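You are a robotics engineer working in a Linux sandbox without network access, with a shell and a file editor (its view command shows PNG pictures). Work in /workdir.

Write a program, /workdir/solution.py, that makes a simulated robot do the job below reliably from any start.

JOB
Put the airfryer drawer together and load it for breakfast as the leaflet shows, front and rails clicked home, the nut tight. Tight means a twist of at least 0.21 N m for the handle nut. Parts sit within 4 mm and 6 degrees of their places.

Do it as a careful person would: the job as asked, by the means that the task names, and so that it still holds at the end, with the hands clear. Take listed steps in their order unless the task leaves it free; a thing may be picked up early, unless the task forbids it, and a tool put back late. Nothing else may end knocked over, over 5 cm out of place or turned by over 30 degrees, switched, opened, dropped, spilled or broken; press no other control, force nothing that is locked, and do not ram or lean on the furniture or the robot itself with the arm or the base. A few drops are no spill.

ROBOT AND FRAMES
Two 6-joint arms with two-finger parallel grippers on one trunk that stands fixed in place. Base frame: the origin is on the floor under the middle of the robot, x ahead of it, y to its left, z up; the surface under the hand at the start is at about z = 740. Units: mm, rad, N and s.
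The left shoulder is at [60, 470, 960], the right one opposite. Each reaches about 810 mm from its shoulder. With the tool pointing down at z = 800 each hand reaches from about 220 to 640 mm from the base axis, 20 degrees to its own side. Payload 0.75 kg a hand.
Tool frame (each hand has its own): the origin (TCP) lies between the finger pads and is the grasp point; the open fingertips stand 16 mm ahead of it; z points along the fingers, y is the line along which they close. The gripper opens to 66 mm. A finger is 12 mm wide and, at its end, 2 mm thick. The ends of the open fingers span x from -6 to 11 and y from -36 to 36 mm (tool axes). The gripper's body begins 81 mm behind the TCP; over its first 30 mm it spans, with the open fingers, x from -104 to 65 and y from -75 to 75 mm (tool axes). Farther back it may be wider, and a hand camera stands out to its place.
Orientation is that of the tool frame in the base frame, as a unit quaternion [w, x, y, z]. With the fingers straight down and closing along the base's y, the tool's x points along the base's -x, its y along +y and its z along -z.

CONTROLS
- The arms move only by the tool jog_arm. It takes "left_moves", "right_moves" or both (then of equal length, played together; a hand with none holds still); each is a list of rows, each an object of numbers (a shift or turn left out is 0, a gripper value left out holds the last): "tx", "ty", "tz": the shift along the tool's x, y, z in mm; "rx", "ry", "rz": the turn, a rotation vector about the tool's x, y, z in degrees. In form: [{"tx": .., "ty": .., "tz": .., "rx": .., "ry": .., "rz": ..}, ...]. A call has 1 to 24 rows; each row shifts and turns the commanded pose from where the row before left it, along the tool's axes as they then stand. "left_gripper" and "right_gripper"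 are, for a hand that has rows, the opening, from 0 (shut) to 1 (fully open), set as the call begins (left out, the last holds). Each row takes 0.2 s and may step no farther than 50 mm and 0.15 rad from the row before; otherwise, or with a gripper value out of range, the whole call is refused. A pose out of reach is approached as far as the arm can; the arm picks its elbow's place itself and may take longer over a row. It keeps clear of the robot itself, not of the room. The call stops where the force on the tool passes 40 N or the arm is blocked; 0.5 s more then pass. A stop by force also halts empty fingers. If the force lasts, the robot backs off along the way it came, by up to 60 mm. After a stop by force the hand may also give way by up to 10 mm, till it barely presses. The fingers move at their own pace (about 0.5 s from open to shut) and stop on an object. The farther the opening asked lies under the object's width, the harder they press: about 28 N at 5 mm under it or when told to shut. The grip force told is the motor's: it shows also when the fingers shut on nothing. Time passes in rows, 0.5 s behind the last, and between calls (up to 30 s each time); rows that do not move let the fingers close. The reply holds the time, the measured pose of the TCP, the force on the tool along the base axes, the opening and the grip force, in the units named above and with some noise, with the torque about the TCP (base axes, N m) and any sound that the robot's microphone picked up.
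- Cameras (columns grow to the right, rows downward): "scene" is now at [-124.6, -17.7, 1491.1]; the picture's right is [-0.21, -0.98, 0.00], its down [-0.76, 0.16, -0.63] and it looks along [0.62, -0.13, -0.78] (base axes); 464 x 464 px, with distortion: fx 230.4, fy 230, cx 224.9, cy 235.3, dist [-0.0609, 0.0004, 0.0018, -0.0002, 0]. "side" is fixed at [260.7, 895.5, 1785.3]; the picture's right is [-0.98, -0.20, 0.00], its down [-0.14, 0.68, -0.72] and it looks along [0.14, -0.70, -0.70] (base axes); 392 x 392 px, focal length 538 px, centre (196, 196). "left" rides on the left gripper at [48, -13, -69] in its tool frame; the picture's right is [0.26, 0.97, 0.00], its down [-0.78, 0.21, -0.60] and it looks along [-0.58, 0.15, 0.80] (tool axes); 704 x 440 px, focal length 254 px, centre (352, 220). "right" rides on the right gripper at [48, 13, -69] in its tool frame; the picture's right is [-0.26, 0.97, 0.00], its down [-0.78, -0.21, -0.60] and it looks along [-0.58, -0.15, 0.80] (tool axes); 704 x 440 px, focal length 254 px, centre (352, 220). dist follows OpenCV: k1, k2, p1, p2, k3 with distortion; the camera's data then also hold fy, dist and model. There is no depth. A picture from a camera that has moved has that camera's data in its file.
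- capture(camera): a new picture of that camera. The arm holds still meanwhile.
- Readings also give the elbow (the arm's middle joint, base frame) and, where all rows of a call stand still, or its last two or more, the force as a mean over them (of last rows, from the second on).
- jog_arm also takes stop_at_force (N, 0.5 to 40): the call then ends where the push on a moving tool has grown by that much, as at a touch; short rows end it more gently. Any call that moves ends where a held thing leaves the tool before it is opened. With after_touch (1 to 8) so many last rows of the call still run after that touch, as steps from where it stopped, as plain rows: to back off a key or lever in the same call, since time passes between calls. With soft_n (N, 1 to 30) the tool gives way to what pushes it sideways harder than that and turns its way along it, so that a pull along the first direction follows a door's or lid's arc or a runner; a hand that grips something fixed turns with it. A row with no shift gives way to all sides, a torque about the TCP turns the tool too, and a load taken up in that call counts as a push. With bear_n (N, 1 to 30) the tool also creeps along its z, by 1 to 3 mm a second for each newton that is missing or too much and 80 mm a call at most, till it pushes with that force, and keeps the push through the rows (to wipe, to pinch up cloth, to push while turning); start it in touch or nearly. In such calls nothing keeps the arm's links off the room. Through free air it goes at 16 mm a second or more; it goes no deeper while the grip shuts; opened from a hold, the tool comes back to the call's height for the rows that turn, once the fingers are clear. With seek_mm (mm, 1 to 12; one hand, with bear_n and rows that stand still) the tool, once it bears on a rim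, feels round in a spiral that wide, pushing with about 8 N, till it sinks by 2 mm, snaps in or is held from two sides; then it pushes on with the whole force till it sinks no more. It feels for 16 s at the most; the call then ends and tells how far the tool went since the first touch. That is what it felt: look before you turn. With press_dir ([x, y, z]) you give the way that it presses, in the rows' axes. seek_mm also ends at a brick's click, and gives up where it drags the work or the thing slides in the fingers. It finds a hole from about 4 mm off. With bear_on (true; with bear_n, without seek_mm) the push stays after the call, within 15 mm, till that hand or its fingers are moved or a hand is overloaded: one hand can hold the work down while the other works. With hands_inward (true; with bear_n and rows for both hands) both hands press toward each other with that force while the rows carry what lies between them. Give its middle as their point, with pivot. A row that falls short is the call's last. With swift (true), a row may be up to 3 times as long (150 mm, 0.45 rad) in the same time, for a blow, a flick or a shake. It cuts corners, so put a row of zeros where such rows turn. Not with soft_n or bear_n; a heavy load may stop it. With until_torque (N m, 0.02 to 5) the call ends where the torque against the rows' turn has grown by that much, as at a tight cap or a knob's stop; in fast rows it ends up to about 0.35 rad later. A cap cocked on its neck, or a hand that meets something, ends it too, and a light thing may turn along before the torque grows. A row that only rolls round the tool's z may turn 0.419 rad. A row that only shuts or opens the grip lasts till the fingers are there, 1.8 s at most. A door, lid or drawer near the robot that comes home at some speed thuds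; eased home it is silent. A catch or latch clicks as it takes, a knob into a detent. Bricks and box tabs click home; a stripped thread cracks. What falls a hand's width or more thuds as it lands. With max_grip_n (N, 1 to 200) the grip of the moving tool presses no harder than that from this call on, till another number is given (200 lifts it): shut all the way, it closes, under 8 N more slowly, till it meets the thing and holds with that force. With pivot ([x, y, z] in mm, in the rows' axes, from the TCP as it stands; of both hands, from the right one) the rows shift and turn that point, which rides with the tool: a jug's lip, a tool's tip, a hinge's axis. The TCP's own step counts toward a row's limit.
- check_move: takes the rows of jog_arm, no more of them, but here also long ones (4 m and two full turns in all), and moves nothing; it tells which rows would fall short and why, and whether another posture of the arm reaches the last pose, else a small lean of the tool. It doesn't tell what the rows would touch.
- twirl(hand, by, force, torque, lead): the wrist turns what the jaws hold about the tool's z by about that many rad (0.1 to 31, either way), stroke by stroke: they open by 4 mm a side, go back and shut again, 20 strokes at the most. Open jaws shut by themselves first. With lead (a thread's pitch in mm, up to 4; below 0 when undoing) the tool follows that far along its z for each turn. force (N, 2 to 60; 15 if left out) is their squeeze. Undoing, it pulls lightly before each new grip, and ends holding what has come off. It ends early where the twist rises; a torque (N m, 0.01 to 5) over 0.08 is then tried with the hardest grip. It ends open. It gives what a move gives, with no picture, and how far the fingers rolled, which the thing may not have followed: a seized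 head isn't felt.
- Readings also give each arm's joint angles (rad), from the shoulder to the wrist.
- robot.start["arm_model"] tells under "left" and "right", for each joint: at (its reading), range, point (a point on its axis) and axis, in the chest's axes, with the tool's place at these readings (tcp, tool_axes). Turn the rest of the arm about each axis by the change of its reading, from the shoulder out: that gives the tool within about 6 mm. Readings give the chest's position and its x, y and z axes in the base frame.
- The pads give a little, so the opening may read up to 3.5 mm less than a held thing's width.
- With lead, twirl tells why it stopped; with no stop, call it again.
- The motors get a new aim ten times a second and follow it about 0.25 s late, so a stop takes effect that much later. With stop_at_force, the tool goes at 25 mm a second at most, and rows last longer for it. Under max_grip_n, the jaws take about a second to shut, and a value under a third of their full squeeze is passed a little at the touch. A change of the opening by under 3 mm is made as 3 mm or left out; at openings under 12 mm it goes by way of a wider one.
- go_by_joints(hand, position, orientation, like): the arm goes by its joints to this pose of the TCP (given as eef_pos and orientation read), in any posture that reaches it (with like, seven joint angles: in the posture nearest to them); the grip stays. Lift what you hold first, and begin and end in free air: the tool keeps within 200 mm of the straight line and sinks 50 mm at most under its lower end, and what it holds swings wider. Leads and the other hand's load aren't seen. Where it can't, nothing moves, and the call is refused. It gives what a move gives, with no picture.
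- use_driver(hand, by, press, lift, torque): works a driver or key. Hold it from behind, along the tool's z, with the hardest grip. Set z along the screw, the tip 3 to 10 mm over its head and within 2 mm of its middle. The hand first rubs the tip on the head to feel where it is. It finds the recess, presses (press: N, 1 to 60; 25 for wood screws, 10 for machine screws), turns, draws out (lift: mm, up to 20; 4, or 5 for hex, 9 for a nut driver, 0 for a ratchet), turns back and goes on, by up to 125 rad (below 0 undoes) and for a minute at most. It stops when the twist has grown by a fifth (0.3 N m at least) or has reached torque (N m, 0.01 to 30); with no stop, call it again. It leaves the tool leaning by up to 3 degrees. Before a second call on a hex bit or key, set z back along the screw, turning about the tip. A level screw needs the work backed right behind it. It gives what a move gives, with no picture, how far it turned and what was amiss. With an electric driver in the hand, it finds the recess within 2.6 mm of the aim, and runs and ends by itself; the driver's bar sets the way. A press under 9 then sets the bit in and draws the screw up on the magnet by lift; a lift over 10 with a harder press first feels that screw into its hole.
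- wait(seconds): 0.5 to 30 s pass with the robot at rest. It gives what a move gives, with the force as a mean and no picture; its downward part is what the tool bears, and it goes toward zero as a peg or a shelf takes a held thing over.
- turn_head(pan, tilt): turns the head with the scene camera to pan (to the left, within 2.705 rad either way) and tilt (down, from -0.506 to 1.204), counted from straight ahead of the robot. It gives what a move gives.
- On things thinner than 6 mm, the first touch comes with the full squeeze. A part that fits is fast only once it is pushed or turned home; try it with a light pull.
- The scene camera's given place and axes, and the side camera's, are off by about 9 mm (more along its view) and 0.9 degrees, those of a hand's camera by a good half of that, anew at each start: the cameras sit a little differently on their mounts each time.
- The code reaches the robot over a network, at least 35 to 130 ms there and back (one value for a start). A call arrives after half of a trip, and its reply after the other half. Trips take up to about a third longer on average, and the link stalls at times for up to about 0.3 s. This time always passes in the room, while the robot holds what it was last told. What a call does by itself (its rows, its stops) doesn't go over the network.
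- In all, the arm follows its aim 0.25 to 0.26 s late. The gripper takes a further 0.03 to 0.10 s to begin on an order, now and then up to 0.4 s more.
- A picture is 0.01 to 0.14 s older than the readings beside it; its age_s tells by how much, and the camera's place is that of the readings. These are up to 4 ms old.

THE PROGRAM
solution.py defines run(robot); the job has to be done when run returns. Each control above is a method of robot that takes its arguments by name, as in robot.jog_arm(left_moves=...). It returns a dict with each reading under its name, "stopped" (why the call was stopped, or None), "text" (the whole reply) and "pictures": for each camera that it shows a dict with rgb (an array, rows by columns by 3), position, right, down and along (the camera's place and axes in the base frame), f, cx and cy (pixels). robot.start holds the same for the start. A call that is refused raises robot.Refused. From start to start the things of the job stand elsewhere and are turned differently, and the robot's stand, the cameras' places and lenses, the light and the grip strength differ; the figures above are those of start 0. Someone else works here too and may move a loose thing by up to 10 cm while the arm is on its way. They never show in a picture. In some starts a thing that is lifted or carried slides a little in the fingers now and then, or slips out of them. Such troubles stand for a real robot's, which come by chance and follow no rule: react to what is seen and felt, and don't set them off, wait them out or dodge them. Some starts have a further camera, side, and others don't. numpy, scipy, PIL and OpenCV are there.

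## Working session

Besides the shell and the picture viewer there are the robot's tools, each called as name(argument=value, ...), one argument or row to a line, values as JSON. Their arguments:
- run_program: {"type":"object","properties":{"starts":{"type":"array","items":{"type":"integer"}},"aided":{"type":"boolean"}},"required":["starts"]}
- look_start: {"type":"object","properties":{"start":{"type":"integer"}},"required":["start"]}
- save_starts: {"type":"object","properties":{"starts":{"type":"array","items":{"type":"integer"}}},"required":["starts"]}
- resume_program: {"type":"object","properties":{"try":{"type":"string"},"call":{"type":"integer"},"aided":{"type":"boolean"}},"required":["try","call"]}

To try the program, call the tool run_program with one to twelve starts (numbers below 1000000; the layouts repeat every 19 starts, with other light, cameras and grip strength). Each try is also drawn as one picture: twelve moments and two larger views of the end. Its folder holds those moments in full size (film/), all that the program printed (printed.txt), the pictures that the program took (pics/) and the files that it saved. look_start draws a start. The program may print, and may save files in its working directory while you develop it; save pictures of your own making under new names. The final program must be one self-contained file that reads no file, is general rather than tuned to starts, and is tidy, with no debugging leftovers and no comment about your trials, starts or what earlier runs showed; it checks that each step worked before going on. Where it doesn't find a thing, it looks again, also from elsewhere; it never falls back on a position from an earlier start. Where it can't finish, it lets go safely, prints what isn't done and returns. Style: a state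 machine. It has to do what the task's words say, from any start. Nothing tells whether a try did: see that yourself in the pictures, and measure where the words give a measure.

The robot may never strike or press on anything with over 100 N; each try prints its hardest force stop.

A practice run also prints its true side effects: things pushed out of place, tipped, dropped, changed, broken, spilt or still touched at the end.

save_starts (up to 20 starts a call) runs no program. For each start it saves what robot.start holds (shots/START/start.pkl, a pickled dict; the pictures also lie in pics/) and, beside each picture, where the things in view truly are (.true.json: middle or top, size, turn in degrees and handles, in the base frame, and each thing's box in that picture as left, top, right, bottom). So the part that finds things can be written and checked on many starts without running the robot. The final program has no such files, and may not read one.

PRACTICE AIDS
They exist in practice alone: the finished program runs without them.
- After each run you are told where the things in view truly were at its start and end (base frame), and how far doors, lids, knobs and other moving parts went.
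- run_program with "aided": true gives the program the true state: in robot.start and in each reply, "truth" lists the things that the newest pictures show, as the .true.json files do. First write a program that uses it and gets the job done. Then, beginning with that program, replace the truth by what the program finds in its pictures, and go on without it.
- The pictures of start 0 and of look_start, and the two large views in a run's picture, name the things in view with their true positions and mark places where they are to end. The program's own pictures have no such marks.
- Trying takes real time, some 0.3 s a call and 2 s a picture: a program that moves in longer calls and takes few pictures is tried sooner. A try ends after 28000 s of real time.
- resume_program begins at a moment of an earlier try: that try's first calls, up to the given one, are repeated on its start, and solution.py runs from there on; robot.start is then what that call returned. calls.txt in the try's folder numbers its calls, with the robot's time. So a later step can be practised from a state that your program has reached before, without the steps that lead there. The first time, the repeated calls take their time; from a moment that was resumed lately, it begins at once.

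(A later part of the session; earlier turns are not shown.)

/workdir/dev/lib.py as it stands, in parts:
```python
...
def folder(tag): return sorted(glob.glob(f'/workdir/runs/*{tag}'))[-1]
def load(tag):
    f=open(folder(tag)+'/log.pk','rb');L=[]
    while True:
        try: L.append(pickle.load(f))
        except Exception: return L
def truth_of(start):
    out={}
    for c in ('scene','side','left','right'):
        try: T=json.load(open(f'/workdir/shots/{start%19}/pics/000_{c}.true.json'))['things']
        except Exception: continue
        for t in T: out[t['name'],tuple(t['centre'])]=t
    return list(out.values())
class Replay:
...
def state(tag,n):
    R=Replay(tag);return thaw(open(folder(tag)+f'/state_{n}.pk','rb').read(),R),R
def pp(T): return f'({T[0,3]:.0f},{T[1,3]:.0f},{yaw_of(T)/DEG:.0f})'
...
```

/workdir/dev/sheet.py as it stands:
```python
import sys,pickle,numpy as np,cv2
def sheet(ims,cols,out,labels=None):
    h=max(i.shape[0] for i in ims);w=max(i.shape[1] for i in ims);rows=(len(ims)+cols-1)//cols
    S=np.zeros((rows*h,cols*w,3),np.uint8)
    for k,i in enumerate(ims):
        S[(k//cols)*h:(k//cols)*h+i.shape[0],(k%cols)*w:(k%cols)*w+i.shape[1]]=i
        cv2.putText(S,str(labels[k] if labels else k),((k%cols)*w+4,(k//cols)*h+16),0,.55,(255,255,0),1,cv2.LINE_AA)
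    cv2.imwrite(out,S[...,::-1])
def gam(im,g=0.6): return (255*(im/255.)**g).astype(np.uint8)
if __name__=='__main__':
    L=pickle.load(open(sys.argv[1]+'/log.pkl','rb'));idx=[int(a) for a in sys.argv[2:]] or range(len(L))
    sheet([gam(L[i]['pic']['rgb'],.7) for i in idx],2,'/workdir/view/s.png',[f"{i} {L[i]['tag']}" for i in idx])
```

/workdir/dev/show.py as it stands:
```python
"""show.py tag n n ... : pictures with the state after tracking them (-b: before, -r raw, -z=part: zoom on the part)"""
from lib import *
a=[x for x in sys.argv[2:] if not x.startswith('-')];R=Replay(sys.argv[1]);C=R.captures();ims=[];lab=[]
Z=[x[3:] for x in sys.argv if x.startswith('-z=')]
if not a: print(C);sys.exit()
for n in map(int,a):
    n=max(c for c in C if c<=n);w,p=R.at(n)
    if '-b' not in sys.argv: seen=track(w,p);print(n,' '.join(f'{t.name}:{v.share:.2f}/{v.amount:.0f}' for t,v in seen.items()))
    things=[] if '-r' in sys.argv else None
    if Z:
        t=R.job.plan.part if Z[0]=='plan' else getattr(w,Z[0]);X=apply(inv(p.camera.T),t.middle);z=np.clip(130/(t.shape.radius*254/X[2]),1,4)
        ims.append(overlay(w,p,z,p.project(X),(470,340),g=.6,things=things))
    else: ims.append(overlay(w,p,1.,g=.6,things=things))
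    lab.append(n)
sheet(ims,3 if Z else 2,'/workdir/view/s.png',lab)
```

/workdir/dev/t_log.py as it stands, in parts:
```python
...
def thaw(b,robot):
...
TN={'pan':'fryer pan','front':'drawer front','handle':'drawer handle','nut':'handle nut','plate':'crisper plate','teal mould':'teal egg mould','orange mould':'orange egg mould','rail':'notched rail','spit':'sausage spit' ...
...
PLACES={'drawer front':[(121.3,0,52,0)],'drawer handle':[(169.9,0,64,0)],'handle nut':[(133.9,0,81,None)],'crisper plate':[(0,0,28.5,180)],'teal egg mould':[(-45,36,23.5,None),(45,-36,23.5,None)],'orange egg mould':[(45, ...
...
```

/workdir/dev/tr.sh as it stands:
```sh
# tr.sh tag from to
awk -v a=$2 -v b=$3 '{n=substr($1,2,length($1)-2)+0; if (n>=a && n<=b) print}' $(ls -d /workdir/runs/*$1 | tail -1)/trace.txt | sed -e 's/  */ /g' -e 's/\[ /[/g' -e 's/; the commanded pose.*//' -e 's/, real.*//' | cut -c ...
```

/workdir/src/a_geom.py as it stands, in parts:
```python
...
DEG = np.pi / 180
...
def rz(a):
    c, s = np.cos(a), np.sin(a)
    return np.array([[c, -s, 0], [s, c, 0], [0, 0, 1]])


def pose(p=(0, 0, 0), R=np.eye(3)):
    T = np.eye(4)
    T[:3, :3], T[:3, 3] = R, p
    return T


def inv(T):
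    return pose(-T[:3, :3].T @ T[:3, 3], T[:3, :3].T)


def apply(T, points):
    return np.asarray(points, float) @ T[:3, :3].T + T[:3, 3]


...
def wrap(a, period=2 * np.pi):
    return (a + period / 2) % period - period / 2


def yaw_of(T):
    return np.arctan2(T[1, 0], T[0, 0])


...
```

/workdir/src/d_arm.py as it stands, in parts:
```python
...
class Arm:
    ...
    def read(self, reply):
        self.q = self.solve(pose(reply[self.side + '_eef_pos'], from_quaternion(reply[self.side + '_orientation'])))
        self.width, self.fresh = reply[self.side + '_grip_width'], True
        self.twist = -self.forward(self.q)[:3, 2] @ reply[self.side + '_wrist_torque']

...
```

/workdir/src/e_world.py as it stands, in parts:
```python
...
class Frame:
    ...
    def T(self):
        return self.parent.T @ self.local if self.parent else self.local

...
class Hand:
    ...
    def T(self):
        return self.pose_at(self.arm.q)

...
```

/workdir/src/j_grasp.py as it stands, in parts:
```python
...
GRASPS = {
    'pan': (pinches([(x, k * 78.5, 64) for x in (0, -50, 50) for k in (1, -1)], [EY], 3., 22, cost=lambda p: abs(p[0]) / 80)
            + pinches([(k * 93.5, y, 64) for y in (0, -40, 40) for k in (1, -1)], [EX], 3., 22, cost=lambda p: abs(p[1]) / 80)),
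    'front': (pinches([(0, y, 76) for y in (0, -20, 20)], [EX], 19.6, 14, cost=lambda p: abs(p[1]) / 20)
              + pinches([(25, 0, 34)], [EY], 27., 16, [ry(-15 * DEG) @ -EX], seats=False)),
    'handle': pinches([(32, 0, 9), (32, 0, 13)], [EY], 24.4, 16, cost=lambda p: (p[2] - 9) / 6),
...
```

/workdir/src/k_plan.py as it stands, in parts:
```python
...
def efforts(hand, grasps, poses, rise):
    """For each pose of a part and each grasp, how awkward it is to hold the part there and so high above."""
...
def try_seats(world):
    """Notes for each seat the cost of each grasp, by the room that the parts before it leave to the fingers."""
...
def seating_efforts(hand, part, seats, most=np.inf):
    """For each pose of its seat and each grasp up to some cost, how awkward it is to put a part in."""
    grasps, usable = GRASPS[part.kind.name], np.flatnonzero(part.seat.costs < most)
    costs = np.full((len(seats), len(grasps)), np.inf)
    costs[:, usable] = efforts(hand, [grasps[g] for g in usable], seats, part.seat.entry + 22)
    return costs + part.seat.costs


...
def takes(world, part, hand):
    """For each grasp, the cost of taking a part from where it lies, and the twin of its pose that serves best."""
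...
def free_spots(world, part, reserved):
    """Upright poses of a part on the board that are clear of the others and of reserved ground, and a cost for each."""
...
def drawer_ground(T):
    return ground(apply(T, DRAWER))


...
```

View /workdir/view/s.png

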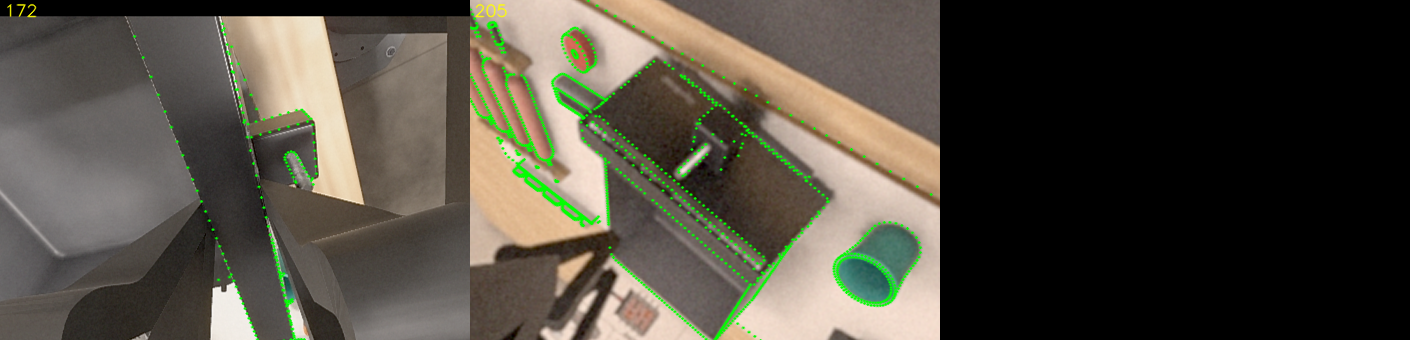

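```bash
cd /workdir/dev; export OMP_NUM_THREADS=1 OPENBLAS_NUM_THREADS=1 PYTHONPATH=.:$PYTHONPATH; cat > tmp.py <<'E'
from lib import *
for tag,name in(('040_start200','handle'),('040_start203','plate')):
    R=Replay(tag);last=None
    for e in R.log:
        for t in e[3].get('truth',[]):
            if t['name']==TN[name]:
                k=(t['centre'],t['yaw'],t['tilt'])
                if last is None or np.linalg.norm(np.array(k[0])-last[0])>3: print(tag,e[0],k);last=k
    w=state(tag,168 if name=='handle' else 611)[0].world;print('board',pp(w.board.T),'part',pp(getattr(w,name).T),getattr(w,name).T[:3,:3].round(2).tolist())
E
python3 tmp.py; grep "==" ../runs/040_start200/trace.txt | cut -c1-100 | head -30;  python3 show.py 040_start200 30 36
```

```text
040_start200 0 ([265.0, -385.0, 754.0], 91.0, 23)
board (460,-67,-90) part (290,-418,91) [[-0.02, -0.91, -0.41], [1.0, -0.02, 0.0], [-0.01, -0.41, 0.91]]
040_start203 0 ([630.0, 116.0, 769.0], -106.0, 4)
040_start203 119 ([635.0, 126.0, 769.0], -110.0, 4)
040_start203 135 ([637.0, 132.0, 769.0], -113.0, 4)
board (491,-127,-90) part (630,110,74) [[0.27, -0.96, 0.06], [0.96, 0.27, -0.02], [-0.0, 0.07, 1.0]]
[0] == get_ready  (0 s, real 0, cpu 1)
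[13] == survey  (22 s, real 64, cpu 12)
[33] == find_ledge  (91 s, real 176, cpu 30)
[33] == arrange  (91 s, real 176, cpu 30)
[33] == fetch rail cost 0.4 right tilt 0 at [ 0.  0. 11.] to [ 608.5 -417.6] (91 s, real 178, cpu 31
[46] == set_down rail (114 s, real 192, cpu 33)
[55] == arrange  (132 s, real 209, cpu 35)
[55] == fetch rail cost 0.8 left tilt -20 at [ 0.  0. 11.] to [484.5 177.1] (132 s, real 214, cpu 36
[73] == set_down rail (167 s, real 229, cpu 38)
[82] == arrange  (182 s, real 243, cpu 40)
[82] == drag  (182 s, real 247, cpu 41)
[98] == search pan (221 s, real 273, cpu 43)
[102] == arrange  (229 s, real 281, cpu 44)
[102] == drag  (229 s, real 284, cpu 45)
[119] == search pan (267 s, real 303, cpu 47)
[124] == arrange  (281 s, real 310, cpu 48)
[124] == fetch front cost 2.2 right tilt 0 at [ 0.  0. 76.] final (281 s, real 311, cpu 49)
[138] == fit_in front (309 s, real 327, cpu 50)
[144] == insert  (322 s, real 339, cpu 52)
[161] == push_home  (339 s, real 355, cpu 53)
[164] == release  (342 s, real 358, cpu 53)
[166] == check  (346 s, real 360, cpu 53)
[168] == recover  (346 s, real 363, cpu 54)
[168] == arrange  (346 s, real 363, cpu 54)
[168] == recover  (346 s, real 364, cpu 56)
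[168] == arrange  (346 s, real 364, cpu 56)
[168] == recover  (346 s, real 368, cpu 57)
[168] == arrange  (346 s, real 368, cpu 57)
[168] == recover  (346 s, real 371, cpu 58)
[168] == arrange  (346 s, real 371, cpu 58)
30 board:0.84/61 pan:0.73/64 front:0.77/28 nut:0.86/13 teal mould:0.71/22 spit:0.82/26 spit:0.83/29 spit:0.83/28 spit:0.82/28 handle:0.81/32 rail:0.81/58 rail:0.81/70
36 board:0.82/23 pan:0.75/35 teal mould:0.86/16 teal mould:0.81/17 orange mould:0.82/24 rail:0.84/98 rail:0.64/82
```

```bash
cd /workdir/dev; export OMP_NUM_THREADS=1 OPENBLAS_NUM_THREADS=1 PYTHONPATH=.:$PYTHONPATH; python3 show.py 040_start200 30 26 -z=handle -r >/dev/null; ls ../shots | head -40 | tr '\n' ' '; cat > tmp.py <<'E'
from lib import *
for s in range(19):
    T=truth_of(s);b=[t for t in T if 'board' in t['name']]
    print(s,'board',b[0]['centre'] if b else None,' '.join(f"{t['name'].split()[-1]}({t['centre'][0]:.0f},{t['centre'][1]:.0f},{t['centre'][2]:.0f},y{t.get('yaw',0):.0f},t{t.get('tilt',0)})" for t in T if t['name'] in TN.values() and 'board' not in t['name'] and 'spit' not in t['name'] and (t.get('tilt',0)>1 or t['centre'][0]>600 or t['centre'][0]<300)))
E
python3 tmp.py
```

```text
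0 1 10 11 12 13 14 15 16 17 18 2 3 4 5 6 7 8 9 0 board [440.0, -120.0, 755.0] mould(280,211,768,y-127,t0) rail(322,-116,753,y82,t90)
1 board [490.0, -70.0, 755.0] 
2 board [486.0, -128.0, 755.0] plate(599,175,769,y176,t3)
3 board [489.0, -113.0, 755.0] pan(623,-132,789,y96,t0) handle(315,-375,755,y106,t14) rail(355,-78,753,y-100,t90)
4 board [440.0, -120.0, 755.0] mould(277,242,768,y124,t0) mould(298,123,768,y-108,t0)
5 board [482.0, -20.0, 755.0] plate(570,361,769,y-29,t4) rail(343,5,753,y-90,t90)
6 board [476.0, -126.0, 755.0] mould(459,333,766,y-20,t26)
7 board [490.0, -170.0, 755.0] plate(623,112,769,y-105,t4) mould(386,294,765,y-38,t18) mould(315,60,766,y121,t22) mould(485,294,765,y-70,t17) rail(403,-139,753,y87,t90)
8 board [484.0, 15.0, 755.0] pan(610,56,789,y-102,t0)
9 board [490.0, -120.0, 755.0] pan(615,-111,789,y108,t0) plate(638,199,769,y-99,t4) rail(365,-82,753,y76,t90)
10 board [440.0, -70.0, 755.0] handle(265,-385,754,y91,t23) mould(277,139,768,y36,t0) nut(294,-215,755,y-100,t0)
11 board [490.0, -20.0, 755.0] plate(605,207,769,y-7,t3) mould(315,184,766,y-6,t23) mould(313,411,765,y-103,t20) rail(433,11,753,y97,t90)
12 board [446.0, -12.0, 755.0] plate(554,221,769,y-9,t3)
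13 board [490.0, -120.0, 755.0] plate(630,116,769,y-106,t4) mould(407,349,764,y-180,t14)
14 board [490.0, -120.0, 755.0] pan(629,-145,789,y-89,t0)
15 board [491.0, -35.0, 755.0] 
16 board [492.0, 80.0, 755.0] pan(623,130,789,y-88,t0) mould(305,411,765,y9,t16) front(545,-58,772,y14,t90) rail(411,43,753,y-102,t90)
17 board [490.0, -120.0, 755.0] handle(309,-408,754,y77,t12) plate(625,154,769,y-97,t4)
18 board [440.0, 22.0, 755.0] mould(278,443,768,y-2,t0) mould(429,483,765,y-144,t20)
```

View /workdir/view/s.png

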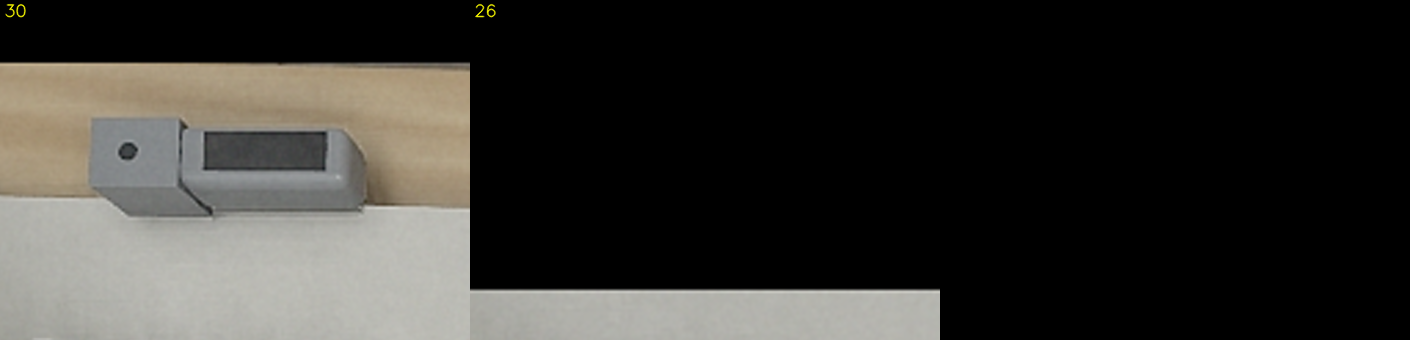

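```bash
cd /workdir/dev; export OMP_NUM_THREADS=1 OPENBLAS_NUM_THREADS=1 PYTHONPATH=.:$PYTHONPATH; cat > tmp.py <<'E'
from lib import *
job,R=state('040_start203',611);w=job.world;try_seats(w);p=w.plate
for t in w.parts: print(t.name,pp(t.T),end=' ')
print()
G=GRASPS['plate']
for h in w.hands.values():
    c,_=takes(w,p,h);s=seating_efforts(h,p,[p.seat.T])[0]
    e=efforts(h,G,[p.T],35)[0]
    print(h.arm.side,[(g.tilt,round(g.width),round(a,1),round(x,1)) for g,a,x in zip(G,c,e) if np.isfinite(a) or np.isfinite(x)]);print('  seat',[(g.tilt,round(g.width),round(a,1)) for g,a in zip(G,s) if np.isfinite(a)])
sp,c=free_spots(w,p,drawer_ground(w.pan.T));print(len(sp),[pp(T) for T in sp[:8]],c[:8])
E
python3 tmp.py
```

```text
pan (443,-32,-77) front (467,-136,-77) plate (630,110,74) nut (473,-163,-75) teal mould (336,215,-3) teal mould (484,284,-1) orange mould (617,283,3) orange mould (408,338,-1) spit (491,-412,-90) spit (491,-493,-90) spit (491,-452,-90) spit (491,-533,-90) handle (473,-162,-81) rail (499,195,49) rail (348,-460,87) 
left [(-50, 8, np.float64(inf), np.float64(1.2)), (-40, 8, np.float64(1.4), np.float64(0.2)), (-40, 8, np.float64(1.4), np.float64(inf)), (40, 8, np.float64(inf), np.float64(0.9)), (50, 8, np.float64(inf), np.float64(1.6))]
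  seat [(-20, 29, np.float64(0.8)), (20, 29, np.float64(1.4)), (30, 29, np.float64(1.4)), (40, 29, np.float64(2.8))]
right []
  seat [(10, 8, np.float64(0.7)), (20, 8, np.float64(0.7)), (30, 8, np.float64(0.9)), (40, 8, np.float64(1.9)), (-30, 8, np.float64(1.8)), (-20, 8, np.float64(0.3)), (-10, 8, np.float64(0.2)), (10, 29, np.float64(1.0)), (-20, 29, np.float64(0.7)), (-10, 29, np.float64(0.7))]
0 [] []
```

```bash
cd /workdir/dev; export OMP_NUM_THREADS=1 OPENBLAS_NUM_THREADS=1 PYTHONPATH=.:$PYTHONPATH; grep -H "left the fingers" ../runs/*/trace.txt | sed -e 's/..\/runs\///' -e 's/\/trace.txt//' | cut -c1-100; ls ../runs | wc -l; for d in ../runs/0[23]*; do [ -f $d/trace.txt ] && echo -n "$(basename $d):$(tail -1 $d/trace.txt | cut -d']' -f1 | tr -d '[') "; done; du -sh ../runs; df -h /workdir | tail -1
```

```text
025_start14:[680] !! recover: the front has left the fingers
028_start207:[104] !! set_down: the rail has left the fingers
028_start211:[664] !! recover: the plate has left the fingers
040_start206:[991] !! push_home: the rail has left the fingers
040_start207:[1030] !! push_home: the rail has left the fingers
040_start212:[965] !! recover: the spit has left the fingers
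95
025_start0:229 025_start14:680 026_start0:704 026_start1:415 026_start2:716 027_start0:949 028_start200:266 028_start201:491 028_start202:824 028_start203:1037 028_start204:392 028_start205:664 028_start206:267 028_start207:398 028_start208:1102 028_start210:949 028_start211:899 028_start212:871 032_start201:539 034_start208:658 035_start208:682 036_start208:546 037_start208:710 038_start208:914 7.2G	../runs
/dev/vda        252G  8.9G   73G  11% /
```

```bash
cd /workdir/dev; export OMP_NUM_THREADS=1 OPENBLAS_NUM_THREADS=1 PYTHONPATH=.:$PYTHONPATH; cat > slips.py <<'E'
from lib import *
for d in sorted(glob.glob('/workdir/runs/0*/log.pk')):
    tag=d.split('/')[-2]
    if tag[:3]<sys.argv[1]: continue
    try: L=load(tag)
    except Exception: continue
    out=[]
    for e in L:
        s=str(e[3].get('stopped') or '')+' '+str(e[3].get('heard') or '')
        if any(k in s for k in('left the','leaves','thud','slip','crack','no longer')): out.append(f'{e[0]} {s[:90]}')
    if out: print(tag,len(L),out[:3])
E
python3 slips.py 025; f(){ sh tr.sh $1 $2 $3 400 | sed -e "$4" | cut -c1-170; }; f 040_start212 955 975 's/\(board\|mould\|rail\|plate\):[^ ]* //g'
```

```text
025_start14 681 ['678 stopped in row 8 (right hand): the held thing left the tool; the commanded pose is now the']
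028_start211 900 ['663 stopped in row 5 (left hand): the held thing left the tool; the commanded pose is now the ']
040_start212 1126 ['964 stopped in row 9 (right hand): the held thing left the tool; the commanded pose is now the']
[955] look r spit:0.84/48 spit:0.84/31 spit:0.85/47 
[957] look r spit:0.82/56 spit:0.86/27 spit:0.81/46 
[963] closed 21.6 [0.2 0. -0.3] rot[0. 0.1 0. ]
[964] jog_arm: stopped in row 9 (right hand): the held thing left the tool
[964] !! fetch: the right hand was stopped: stopped in row 9 (right hand): the held thing left the tool
[964] == recover (1610 s
[965] look r spit:0.55/24 spit:0.86/30 spit:0.83/39 grip [2.9 -0.8 4. ] rot[-2.6 -7.1 -1.7] w11.6
[965] !! recover: the spit has left the fingers
[965] == recover (1610 s
[965] == search spit (1610 s
[968] look r spit:0.84/28 spit:0.84/38 
[968] == fetch spit cost 1.2 right tilt -10 at [0. 0. 0.5] final (1615 s
[971] look r spit:0.84/50 spit:0.84/31 spit:0.85/47 
[973] look r spit:0.82/57 spit:0.86/28 spit:0.82/48 
```

```bash
cd /workdir/dev; export OMP_NUM_THREADS=1 OPENBLAS_NUM_THREADS=1 PYTHONPATH=.:$PYTHONPATH; cat > tmp.py <<'E'
from lib import *
for tag,n,name,side in(('025_start14',678,'front','right'),('028_start211',663,'plate','left'),('040_start212',964,'spit','right'),('028_start207',104,'rail','right')):
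    L=load(tag);print(tag)
    for e in L:
        if n-5<=e[0]<=n+2:
            r=e[3];t=[(t['centre'],t['yaw'],t['tilt']) for t in r.get('truth',[]) if t['name']==TN[name]]
            print(' ',e[0],e[1],len(e[2].get(side+'_moves',[])),r.get(side+'_eef_pos'),r.get(side+'_grip_width'),r.get('clock'),t[:2] if e[1]=='capture' else '')
E
python3 tmp.py
```

```text
025_start14
  673 jog_arm 1 [516.0, -230.9, 830.8] 19.5 1545.0 
  674 jog_arm 9 [515.6, -232.1, 856.3] 19.5 1547.4 
  675 capture 0 None None None [([504.0, -241.0, 817.0], -149.0, 2)]
  676 jog_arm 0 [515.4, -231.8, 857.9] 19.5 1550.0 
  677 capture 0 None None None [([504.0, -241.0, 818.0], -149.0, 2)]
  678 jog_arm 9 [518.2, -229.9, 886.8] 0.0 1552.8 
  679 jog_arm 0 [518.0, -230.0, 886.7] 0.0 1555.0 
  680 capture 0 None None None [([487.0, -250.0, 779.0], -149.0, 38)]
028_start211
  658 jog_arm 4 [599.5, 173.7, 793.2] 47.3 1256.4 
  659 jog_arm 4 [600.2, 173.1, 793.6] 47.3 1257.8 
  660 jog_arm 1 [600.9, 173.5, 794.0] 29.6 1259.4 
  661 jog_arm 9 [599.5, 173.5, 817.3] 29.6 1261.8 
  662 capture 0 None None None [([599.0, 175.0, 793.0], 175.0, 3)]
  663 jog_arm 24 [598.3, 174.8, 900.9] 0.0 1264.2 
  664 capture 0 None None None [([595.0, 174.0, 769.0], 175.0, 3)]
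  665 jog_arm 8 [586.4, 177.7, 955.8] 0.0 1267.2 
040_start212
  959 jog_arm 4 [489.0, -475.6, 795.2] 31.6 1600.2 
  960 jog_arm 4 [489.2, -477.1, 795.2] 31.6 1601.6 
  961 jog_arm 4 [489.5, -475.6, 795.1] 31.6 1602.9 
  962 jog_arm 8 [490.6, -476.6, 774.8] 31.6 1605.2 
  963 jog_arm 1 [491.1, -477.3, 775.0] 21.6 1607.3 
  964 jog_arm 9 [490.6, -478.3, 804.2] 11.6 1609.8 
  965 capture 0 None None None [([486.0, -397.0, 763.0], -90.0, 11), ([403.0, 28.0, 832.0], -69.0, 10)]
  966 jog_arm 1 [490.5, -478.1, 804.2] 66.0 1611.7 
028_start207
  99 jog_arm 16 [386.1, -236.2, 795.6] 10.0 210.7 
  100 capture 0 None None None [([509.0, 260.0, 761.0], -117.0, 0), ([388.0, -236.0, 776.0], -62.0, 2)]
  101 jog_arm 6 [387.0, -234.8, 782.2] 3.0 212.8 
  102 jog_arm 4 [387.8, -234.5, 782.2] 2.9 214.2 
  103 jog_arm 4 [388.1, -234.4, 782.2] 3.0 215.5 
  104 capture 0 None None None [([509.0, 260.0, 761.0], -117.0, 0), ([390.0, -234.0, 761.0], -61.0, 1)]
  105 jog_arm 0 [388.6, -234.4, 782.3] 3.0 218.2 
  106 jog_arm 9 [389.0, -237.5, 827.2] 3.0 220.6 
```

```bash
cd /workdir/dev; export OMP_NUM_THREADS=1 OPENBLAS_NUM_THREADS=1 PYTHONPATH=.:$PYTHONPATH; cat > ends.py <<'E'
"""ends.py run : true end offsets by part, and the program's own"""
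from lib import *
np.set_printoptions(precision=1)
def offsets(truth):
    pan=[t for t in truth if t['name']=='fryer pan'][0];items=[]
    P=pose(np.array(pan['centre'])-[0,0,41],rz(pan['yaw']*DEG))@pose((-11.5,0,0))
    for t in truth:
        if t['name'] in PLACES:
            c=apply(inv(P),t['centre']);p=min(PLACES[t['name']],key=lambda p:np.linalg.norm(c-p[:3]))
            items.append((t['name'].split()[-1],p,c,0 if p[3] is None else wrap(t['yaw']-pan['yaw'],p[3] or 360)))
    fixed=[i for i in items if i[0] in('front','rail','nut') and np.linalg.norm(i[2]-i[1][:3])<5]
    A=np.array([i[1][:2] for i in fixed]+[(11.5,0)],float);B=np.array([i[2][:2] for i in fixed]+[(11.5,0)])
    a,b=A-A.mean(0),B-B.mean(0);th=np.sum(a[:,0]*b[:,1]-a[:,1]*b[:,0])/max(np.sum(a*a),1);Rz=rz(-th)[:2,:2]
    return [(n,np.r_[Rz@(c[:2]-B.mean(0))+A.mean(0)-p[:2],c[2]-p[2]],y-th/DEG) for n,p,c,y in items]
if __name__=='__main__':
  for d in sorted(glob.glob(f'/workdir/runs/{sys.argv[1]}*/log.pk')):
    tag=d.split('/')[-2];L=load(tag);tr=L[-1][3].get('truth')
    if not tr or L[-1][0]<900: continue
    O=offsets(tr);w=thaw(open(folder(tag)+'/state_end.pk','rb').read(),Replay.__new__(Replay).__class__(tag)).world
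    g=lambda n:[o for o in O if o[0]==n]
    own=lambda p:(inv(p.seat.goal)@p.T)[:2,3]
    print(tag[-3:],'plate',*[f'{o[1][:2]}y{o[2]:.0f}' for o in g('plate')],'own',own(w.plate),'moulds',np.mean([o[1][:2] for o in g('mould')],0),f"max {max(np.linalg.norm(o[1]) for o in g('mould')):.1f}",'own',np.mean([own(m) for m in w.moulds],0),
      'handle',*[f'{np.linalg.norm(o[1]):.1f}y{o[2]:.1f}' for o in g('handle')],f'own {yaw_of(w.handle.local)/DEG:.1f}','spit y',np.array([o[1][1] for o in g('spit')]),'own',np.array([own(s)[1] for s in w.spits]).mean().round(1))
E
python3 ends.py 040
```

```text
201 plate [-1.3 -0.5]y0 own [-1.6 -0.7] moulds [-1.3 -0.5] max 1.8 own [-1.6 -0.7] handle 3.0y-3.9 own -4.0 spit y [ 0.  -0.9 -0.8  0.5] own -1.8
202 plate [-1.2  0.1]y-0 own [-1.  0.] moulds [-1.1  0.4] max 2.0 own [-0.7 -0.1] handle 2.1y-4.2 own -4.2 spit y [0.4 2.1 0.2 0.5] own -0.1
205 plate [-0.3  0.3]y1 own [-0.2  0.7] moulds [-0.2  0.9] max 2.2 own [-0.7  1.1] handle 2.2y-4.0 own -4.3 spit y [-1.1  0.1  0.3  1. ] own -0.6
206 plate [-3.2  0.6]y-0 own [-2.3  0.4] moulds [-3.3  0.3] max 3.8 own [-2.5  0.4] handle 2.8y-3.1 own -3.4 spit y [ 0.2 -0.6  0.  -0.4] own -1.1
207 plate [1.4 0.9]y0 own [-1.4  0.3] moulds [1.6 0.9] max 2.2 own [-1.6  0.5] handle 2.0y-4.8 own -5.0 spit y [-45.7 -56.6 -67.5 -78.4] own -65.5
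210 plate [-2.1  1.4]y1 own [-1.9  1.3] moulds [-1.6  0.9] max 2.3 own [-1.9  1.3] handle 2.0y-2.2 own -2.5 spit y [-1.2 -1.8 -1.  -0.3] own -1.8
211 plate [-2.   1.5]y0 own [-0.9  0.7] moulds [-1.6  1.2] max 3.1 own [-0.9  0.7] handle 2.3y-2.9 own -2.5 spit y [-0.1  0.6  0.2 -0.1] own -0.5
212 plate [1.5 0.6]y-0 own [1.2 0.1] moulds [1.4 0.4] max 1.8 own [1.4 0.1] handle 2.3y-3.0 own -3.5 spit y [2.4 1.9 2.6 3.1] own 1.9
213 plate [-0.2 -0.3]y-0 own [-0.3 -1.2] moulds [-0.2 -0.3] max 0.9 own [-0.1 -1.2] handle 2.3y-3.4 own -2.9 spit y [2.  1.  2.5 2.7] own 0.5
```

```bash
cd /workdir/dev; for s in 201 202 205 207 210 212; do echo "$s: $(grep 'sits handle' ../runs/040_start$s/trace.txt | head -1 | sed 's/.*rot//') $(grep ' firm ' ../runs/040_start$s/trace.txt | awk '{printf "%s/%s/%s ", substr($3,2), $5, $7}')"; done | cut -c1-700
```

```text
201: [0.8 5.5 0.2] .01/0.5/0.5 .13/0.3/-0.2 .04/-0.1/-0.6 .04/-0.5/-0.2 .02/-0.7/0.6 .01/-1.3/-0.2 0.03/-1.5/-0.5 .05/-1.8/0.4 0.02/-2.3/1.1 .02/-2.5/0.7 .08/-2.8/0.1 .01/-3.0/-0.6 .07/-3.3/-1.4 .06/-3.7/-2.1 .05/-4.2/-3.0 .34/-4.8/-3.8 .34/-4.9/-3.8 .34/-4.8/-4.0 .34/-4.9/-3.9 .34/-5.1/-4.1 .34/-5.1/-4.0 .34/-5.1/-4.2 .34/-5.0/-3.9 .34/-5.1/-3.9 .34/-5.0/-4.0 .34/-5.0/-4.0 .34/-4.6/-4.0 .34/-5.0/-3.8 .34/-4.9/-3.8 .34/-4.8/-4.1 
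202: [ 0.1  2.6 -0.3] .08/1.7/-0.7 .10/1.3/-0.7 .06/0.6/-0.6 .01/0.1/-0.4 .01/-0.3/0.9 0.01/-0.8/0.3 .02/-1.3/-0.3 .04/-1.8/-0.3 .05/-2.1/-0.1 .05/-2.7/-0.2 .00/-2.9/-0.2 .07/-3.4/-1.2 .11/-3.9/-1.9 .01/-4.3/-2.8 .03/-4.7/-3.5 .42/-5.1/-4.1 .34/-5.3/-4.4 .34/-5.1/-4.3 .34/-5.1/-4.2 .34/-5.3/-4.2 .34/-5.4/-4.0 .34/-5.4/-4.0 .36/-5.4/-4.0 .34/-5.5/-4.0 .34/-5.5/-4.0 .34/-5.5/-4.0 .34/-5.3/-4.0 .34/-5.2/-4.0 .34/-5.3/-4.1 .34/-5.3/-4.0 
205: [ 0.8  4.6 -0.2] 0.00/0.7/-0.0 .09/0.4/-0.3 .08/0.0/-0.4 .04/-0.3/0.8 .01/-0.7/0.7 .07/-1.2/0.5 .06/-1.6/0.6 .06/-1.8/0.4 .07/-2.2/0.4 .07/-2.4/1.3 .05/-2.7/0.8 .02/-3.0/0.2 .04/-3.4/-0.3 .04/-4.0/-1.3 .07/-4.6/-1.8 .34/-5.2/-3.3 .34/-5.2/-3.4 .34/-5.1/-3.7 .34/-4.9/-3.8 .34/-5.0/-3.9 .34/-4.9/-4.1 .34/-5.0/-4.1 .34/-5.0/-4.0 .34/-5.1/-4.0 .34/-5.1/-4.0 .34/-5.2/-4.1 .34/-5.1/-4.1 .34/-5.1/-4.1 .34/-5.1/-4.2 .42/-5.0/-4.0 
207: [-1.   4.6  0. ] .05/1.1/-0.2 .08/0.9/0.6 .04/0.6/-0.3 .07/0.2/0.7 .05/-0.2/-0.3 .03/-0.5/-0.7 .02/-0.9/-0.4 .09/-1.4/-0.0 .02/-1.7/-0.1 .04/-2.0/0.7 .04/-2.4/-0.4 .09/-2.8/-0.7 .04/-3.1/-2.3 0.00/-3.5/-3.2 .05/-3.9/-3.6 .08/-4.3/-4.2 .36/-4.8/-5.0 .36/-4.8/-4.9 .35/-4.9/-5.0 .35/-4.9/-5.1 .30/-5.1/-5.0 .24/-5.0/-5.0 .24/-5.0/-5.0 .22/-5.0/-5.0 .23/-4.9/-4.9 .13/-5.0/-4.9 .16/-4.9/-4.9 .14/-5.0/-4.9 .26/-5.0/-4.9 .26/-5.0/-4.9 .10/-4.9/-5.0 .29/-4.9/-4.9 .22/-5.0/-4.9 .27/-5.0/-4.9 
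210: [0.5 5.3 0.5] .06/0.9/0.5 .04/0.7/0.6 .04/0.3/0.4 .03/0.1/0.2 .03/-0.3/0.3 .01/-0.7/0.3 .04/-0.9/0.3 .05/-1.4/0.2 .03/-1.7/0.1 .07/-2.0/-0.0 .02/-2.5/0.5 .03/-2.7/-0.2 .07/-3.0/-1.8 .03/-3.5/-2.2 .01/-3.8/-2.3 .06/-4.4/-2.4 .34/-4.9/-2.7 .34/-5.0/-2.6 .34/-5.1/-2.7 .34/-5.1/-2.7 .34/-5.1/-2.7 .34/-5.0/-2.7 .34/-5.0/-2.6 .34/-5.0/-2.7 .34/-4.9/-2.7 .34/-4.9/-2.7 .34/-5.0/-2.7 .34/-5.0/-2.7 .34/-5.0/-2.8 .34/-5.2/-2.8 .34/-5.3/-2.9 
212: [-0.9  5.2  0.6] .04/1.2/0.7 0.00/0.8/-0.2 .07/0.4/0.6 .01/0.1/-0.3 .10/-0.2/0.5 .03/-0.7/0.3 .05/-1.1/0.7 .01/-1.5/-0.4 .03/-1.8/-0.4 .02/-2.2/0.6 .05/-2.7/0.2 .02/-3.1/-1.5 .02/-3.4/-2.0 .06/-3.9/-2.6 .03/-4.3/-2.8 .39/-4.7/-3.2 .40/-5.0/-3.4 .34/-5.0/-3.2 .34/-5.1/-3.4 .31/-5.2/-3.4 .34/-5.1/-3.2 .34/-5.0/-3.4 .34/-4.9/-3.3 .34/-4.9/-3.3 .32/-4.9/-3.4 .34/-4.9/-3.5 .34/-4.9/-3.3 .34/-4.9/-3.2 .34/-4.9/-3.2 .34/-4.9/-3.2 
```

```bash
cd /workdir/dev; export OMP_NUM_THREADS=1 OPENBLAS_NUM_THREADS=1 PYTHONPATH=.:$PYTHONPATH; cat nutlog.py; grep -n "firm" ../runs/040_start207/trace.txt | sed -n '16p;34p' | cut -c1-60
```

```text
from lib import *
def show(tag,a,b):
  R=Replay(tag)
  for e in R.log:
    if a<=e[0]<b:
        r=e[3];side='left' if 'left_moves' in e[2] else 'right'
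        if e[1]=='capture':
            d={t['name']:t for t in r.get('truth',[])}
            print(e[0],''.join(f" {k.split()[-1]} {d[k]['centre']} y{d[k]['yaw']} t{d[k]['tilt']}" for k in ('fryer pan','handle nut','drawer handle') if k in d));continue
        if e[1]!='jog_arm' or e[2].get('until_torque',0)<float(sys.argv[4]) : continue
        rows=e[2][side+'_moves']
        T=pose(r[side+'_eef_pos'],from_quaternion(r[side+'_orientation']))
        print('   ',e[0],e[2]['until_torque'],'yaw %.1f'%(yaw_of(T)/DEG),'w',r[side+'_grip_width'],'f',r[side+'_grip_force'],r[side+'_wrist_torque'][2],(r['stopped'] or '')[:18])
show(sys.argv[1],int(sys.argv[2]),int(sys.argv[3]))
171:[595]   firm 0.08 height -4.3 handle -4.2
189:[695]   firm 0.27 height -5.0 handle -4.9
```

```bash
cd /workdir/dev; export OMP_NUM_THREADS=1 OPENBLAS_NUM_THREADS=1 PYTHONPATH=.:$PYTHONPATH; python3 nutlog.py 040_start207 596 697 0.1 | sed -e 's/stopped in row/S/' -e 's/\.0//g' -e 's/handle \[.*//' | awk '{ if ($2=="pan") {printf "\n%s", $0} else {printf " |%s", $0} }' | sed 's/  */ /g' | cut -c1-170
```

```text
596 pan [429, -15, 789] y-70 t0 nut [470, -129, 829] y-35 t0 | 606 0.34 yaw -87.4 w 27.5 f 23.9 0.49 
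608 pan [429, -15, 789] y-70 t0 nut [470, -130, 829] y-64 t0 | 613 0.34 yaw -87.9 w 27.6 f 24.1 0.47 
615 pan [429, -15, 789] y-71 t0 nut [470, -130, 829] y-65 t0 | 620 0.34 yaw -87.4 w 27.5 f 23.9 0.47 
622 pan [429, -16, 789] y-71 t0 nut [468, -131, 829] y-66 t0 | 625 0.34 yaw -88.3 w 27.5 f 23.8 0.47 
627 pan [429, -16, 789] y-71 t0 nut [468, -131, 829] y-67 t0 | 630 0.34 yaw -88.7 w 27.6 f 23.5 0.41 
632 pan [428, -17, 789] y-72 t0 nut [467, -132, 829] y-68 t0 | 635 0.34 yaw -88.3 w 27.5 f 24.2 0.35 
637 pan [428, -17, 789] y-72 t0 nut [466, -133, 829] y-69 t0 | 640 0.34 yaw -89 w 27.6 f 24 0.37 
642 pan [428, -18, 789] y-72 t0 nut [465, -134, 829] y-70 t0 | 643 0.34 yaw -88.9 w 27.6 f 24.1 0.36 
645 pan [427, -18, 789] y-73 t0 nut [463, -135, 829] y-71 t0 | 648 0.34 yaw -90.5 w 27.5 f 24 0.36 
650 pan [427, -19, 789] y-73 t0 nut [462, -135, 829] y-72 t0 | 653 0.34 yaw -90.4 w 27.5 f 23.4 0.24 
655 pan [427, -19, 789] y-73 t0 nut [462, -136, 829] y-73 t0 | 656 0.34 yaw -90.7 w 27.6 f 23.6 0.27 
658 pan [427, -20, 789] y-74 t0 nut [461, -136, 829] y-73 t0 | 663 0.34 yaw -91.2 w 27.6 f 23.9 0.27 
665 pan [427, -20, 789] y-74 t0 nut [461, -137, 829] y-74 t0 | 669 0.34 yaw -91.1 w 27.1 f 23.6 0.37 
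671 pan [427, -18, 789] y-74 t0 nut [461, -135, 829] y-75 t0 | 674 0.34 yaw -91.6 w 27.1 f 23.7 0.38 
676 pan [427, -18, 789] y-74 t0 nut [462, -134, 829] y-75 t0 | 678 0.34 yaw -91.3 w 27.7 f 24.5 0.21 
680 pan [427, -18, 789] y-74 t0 nut [461, -135, 829] y-76 t0 | 683 0.34 yaw -91.4 w 27.1 f 24.1 0.41 
685 pan [427, -16, 789] y-74 t0 nut [460, -133, 829] y-77 t0 | 687 0.34 yaw -91.6 w 27.1 f 23.9 0.35 
689 pan [427, -16, 789] y-74 t0 nut [460, -133, 829] y-78 t0 | 694 0.34 yaw -91.7 w 27.1 f 24.1 0.39 
```

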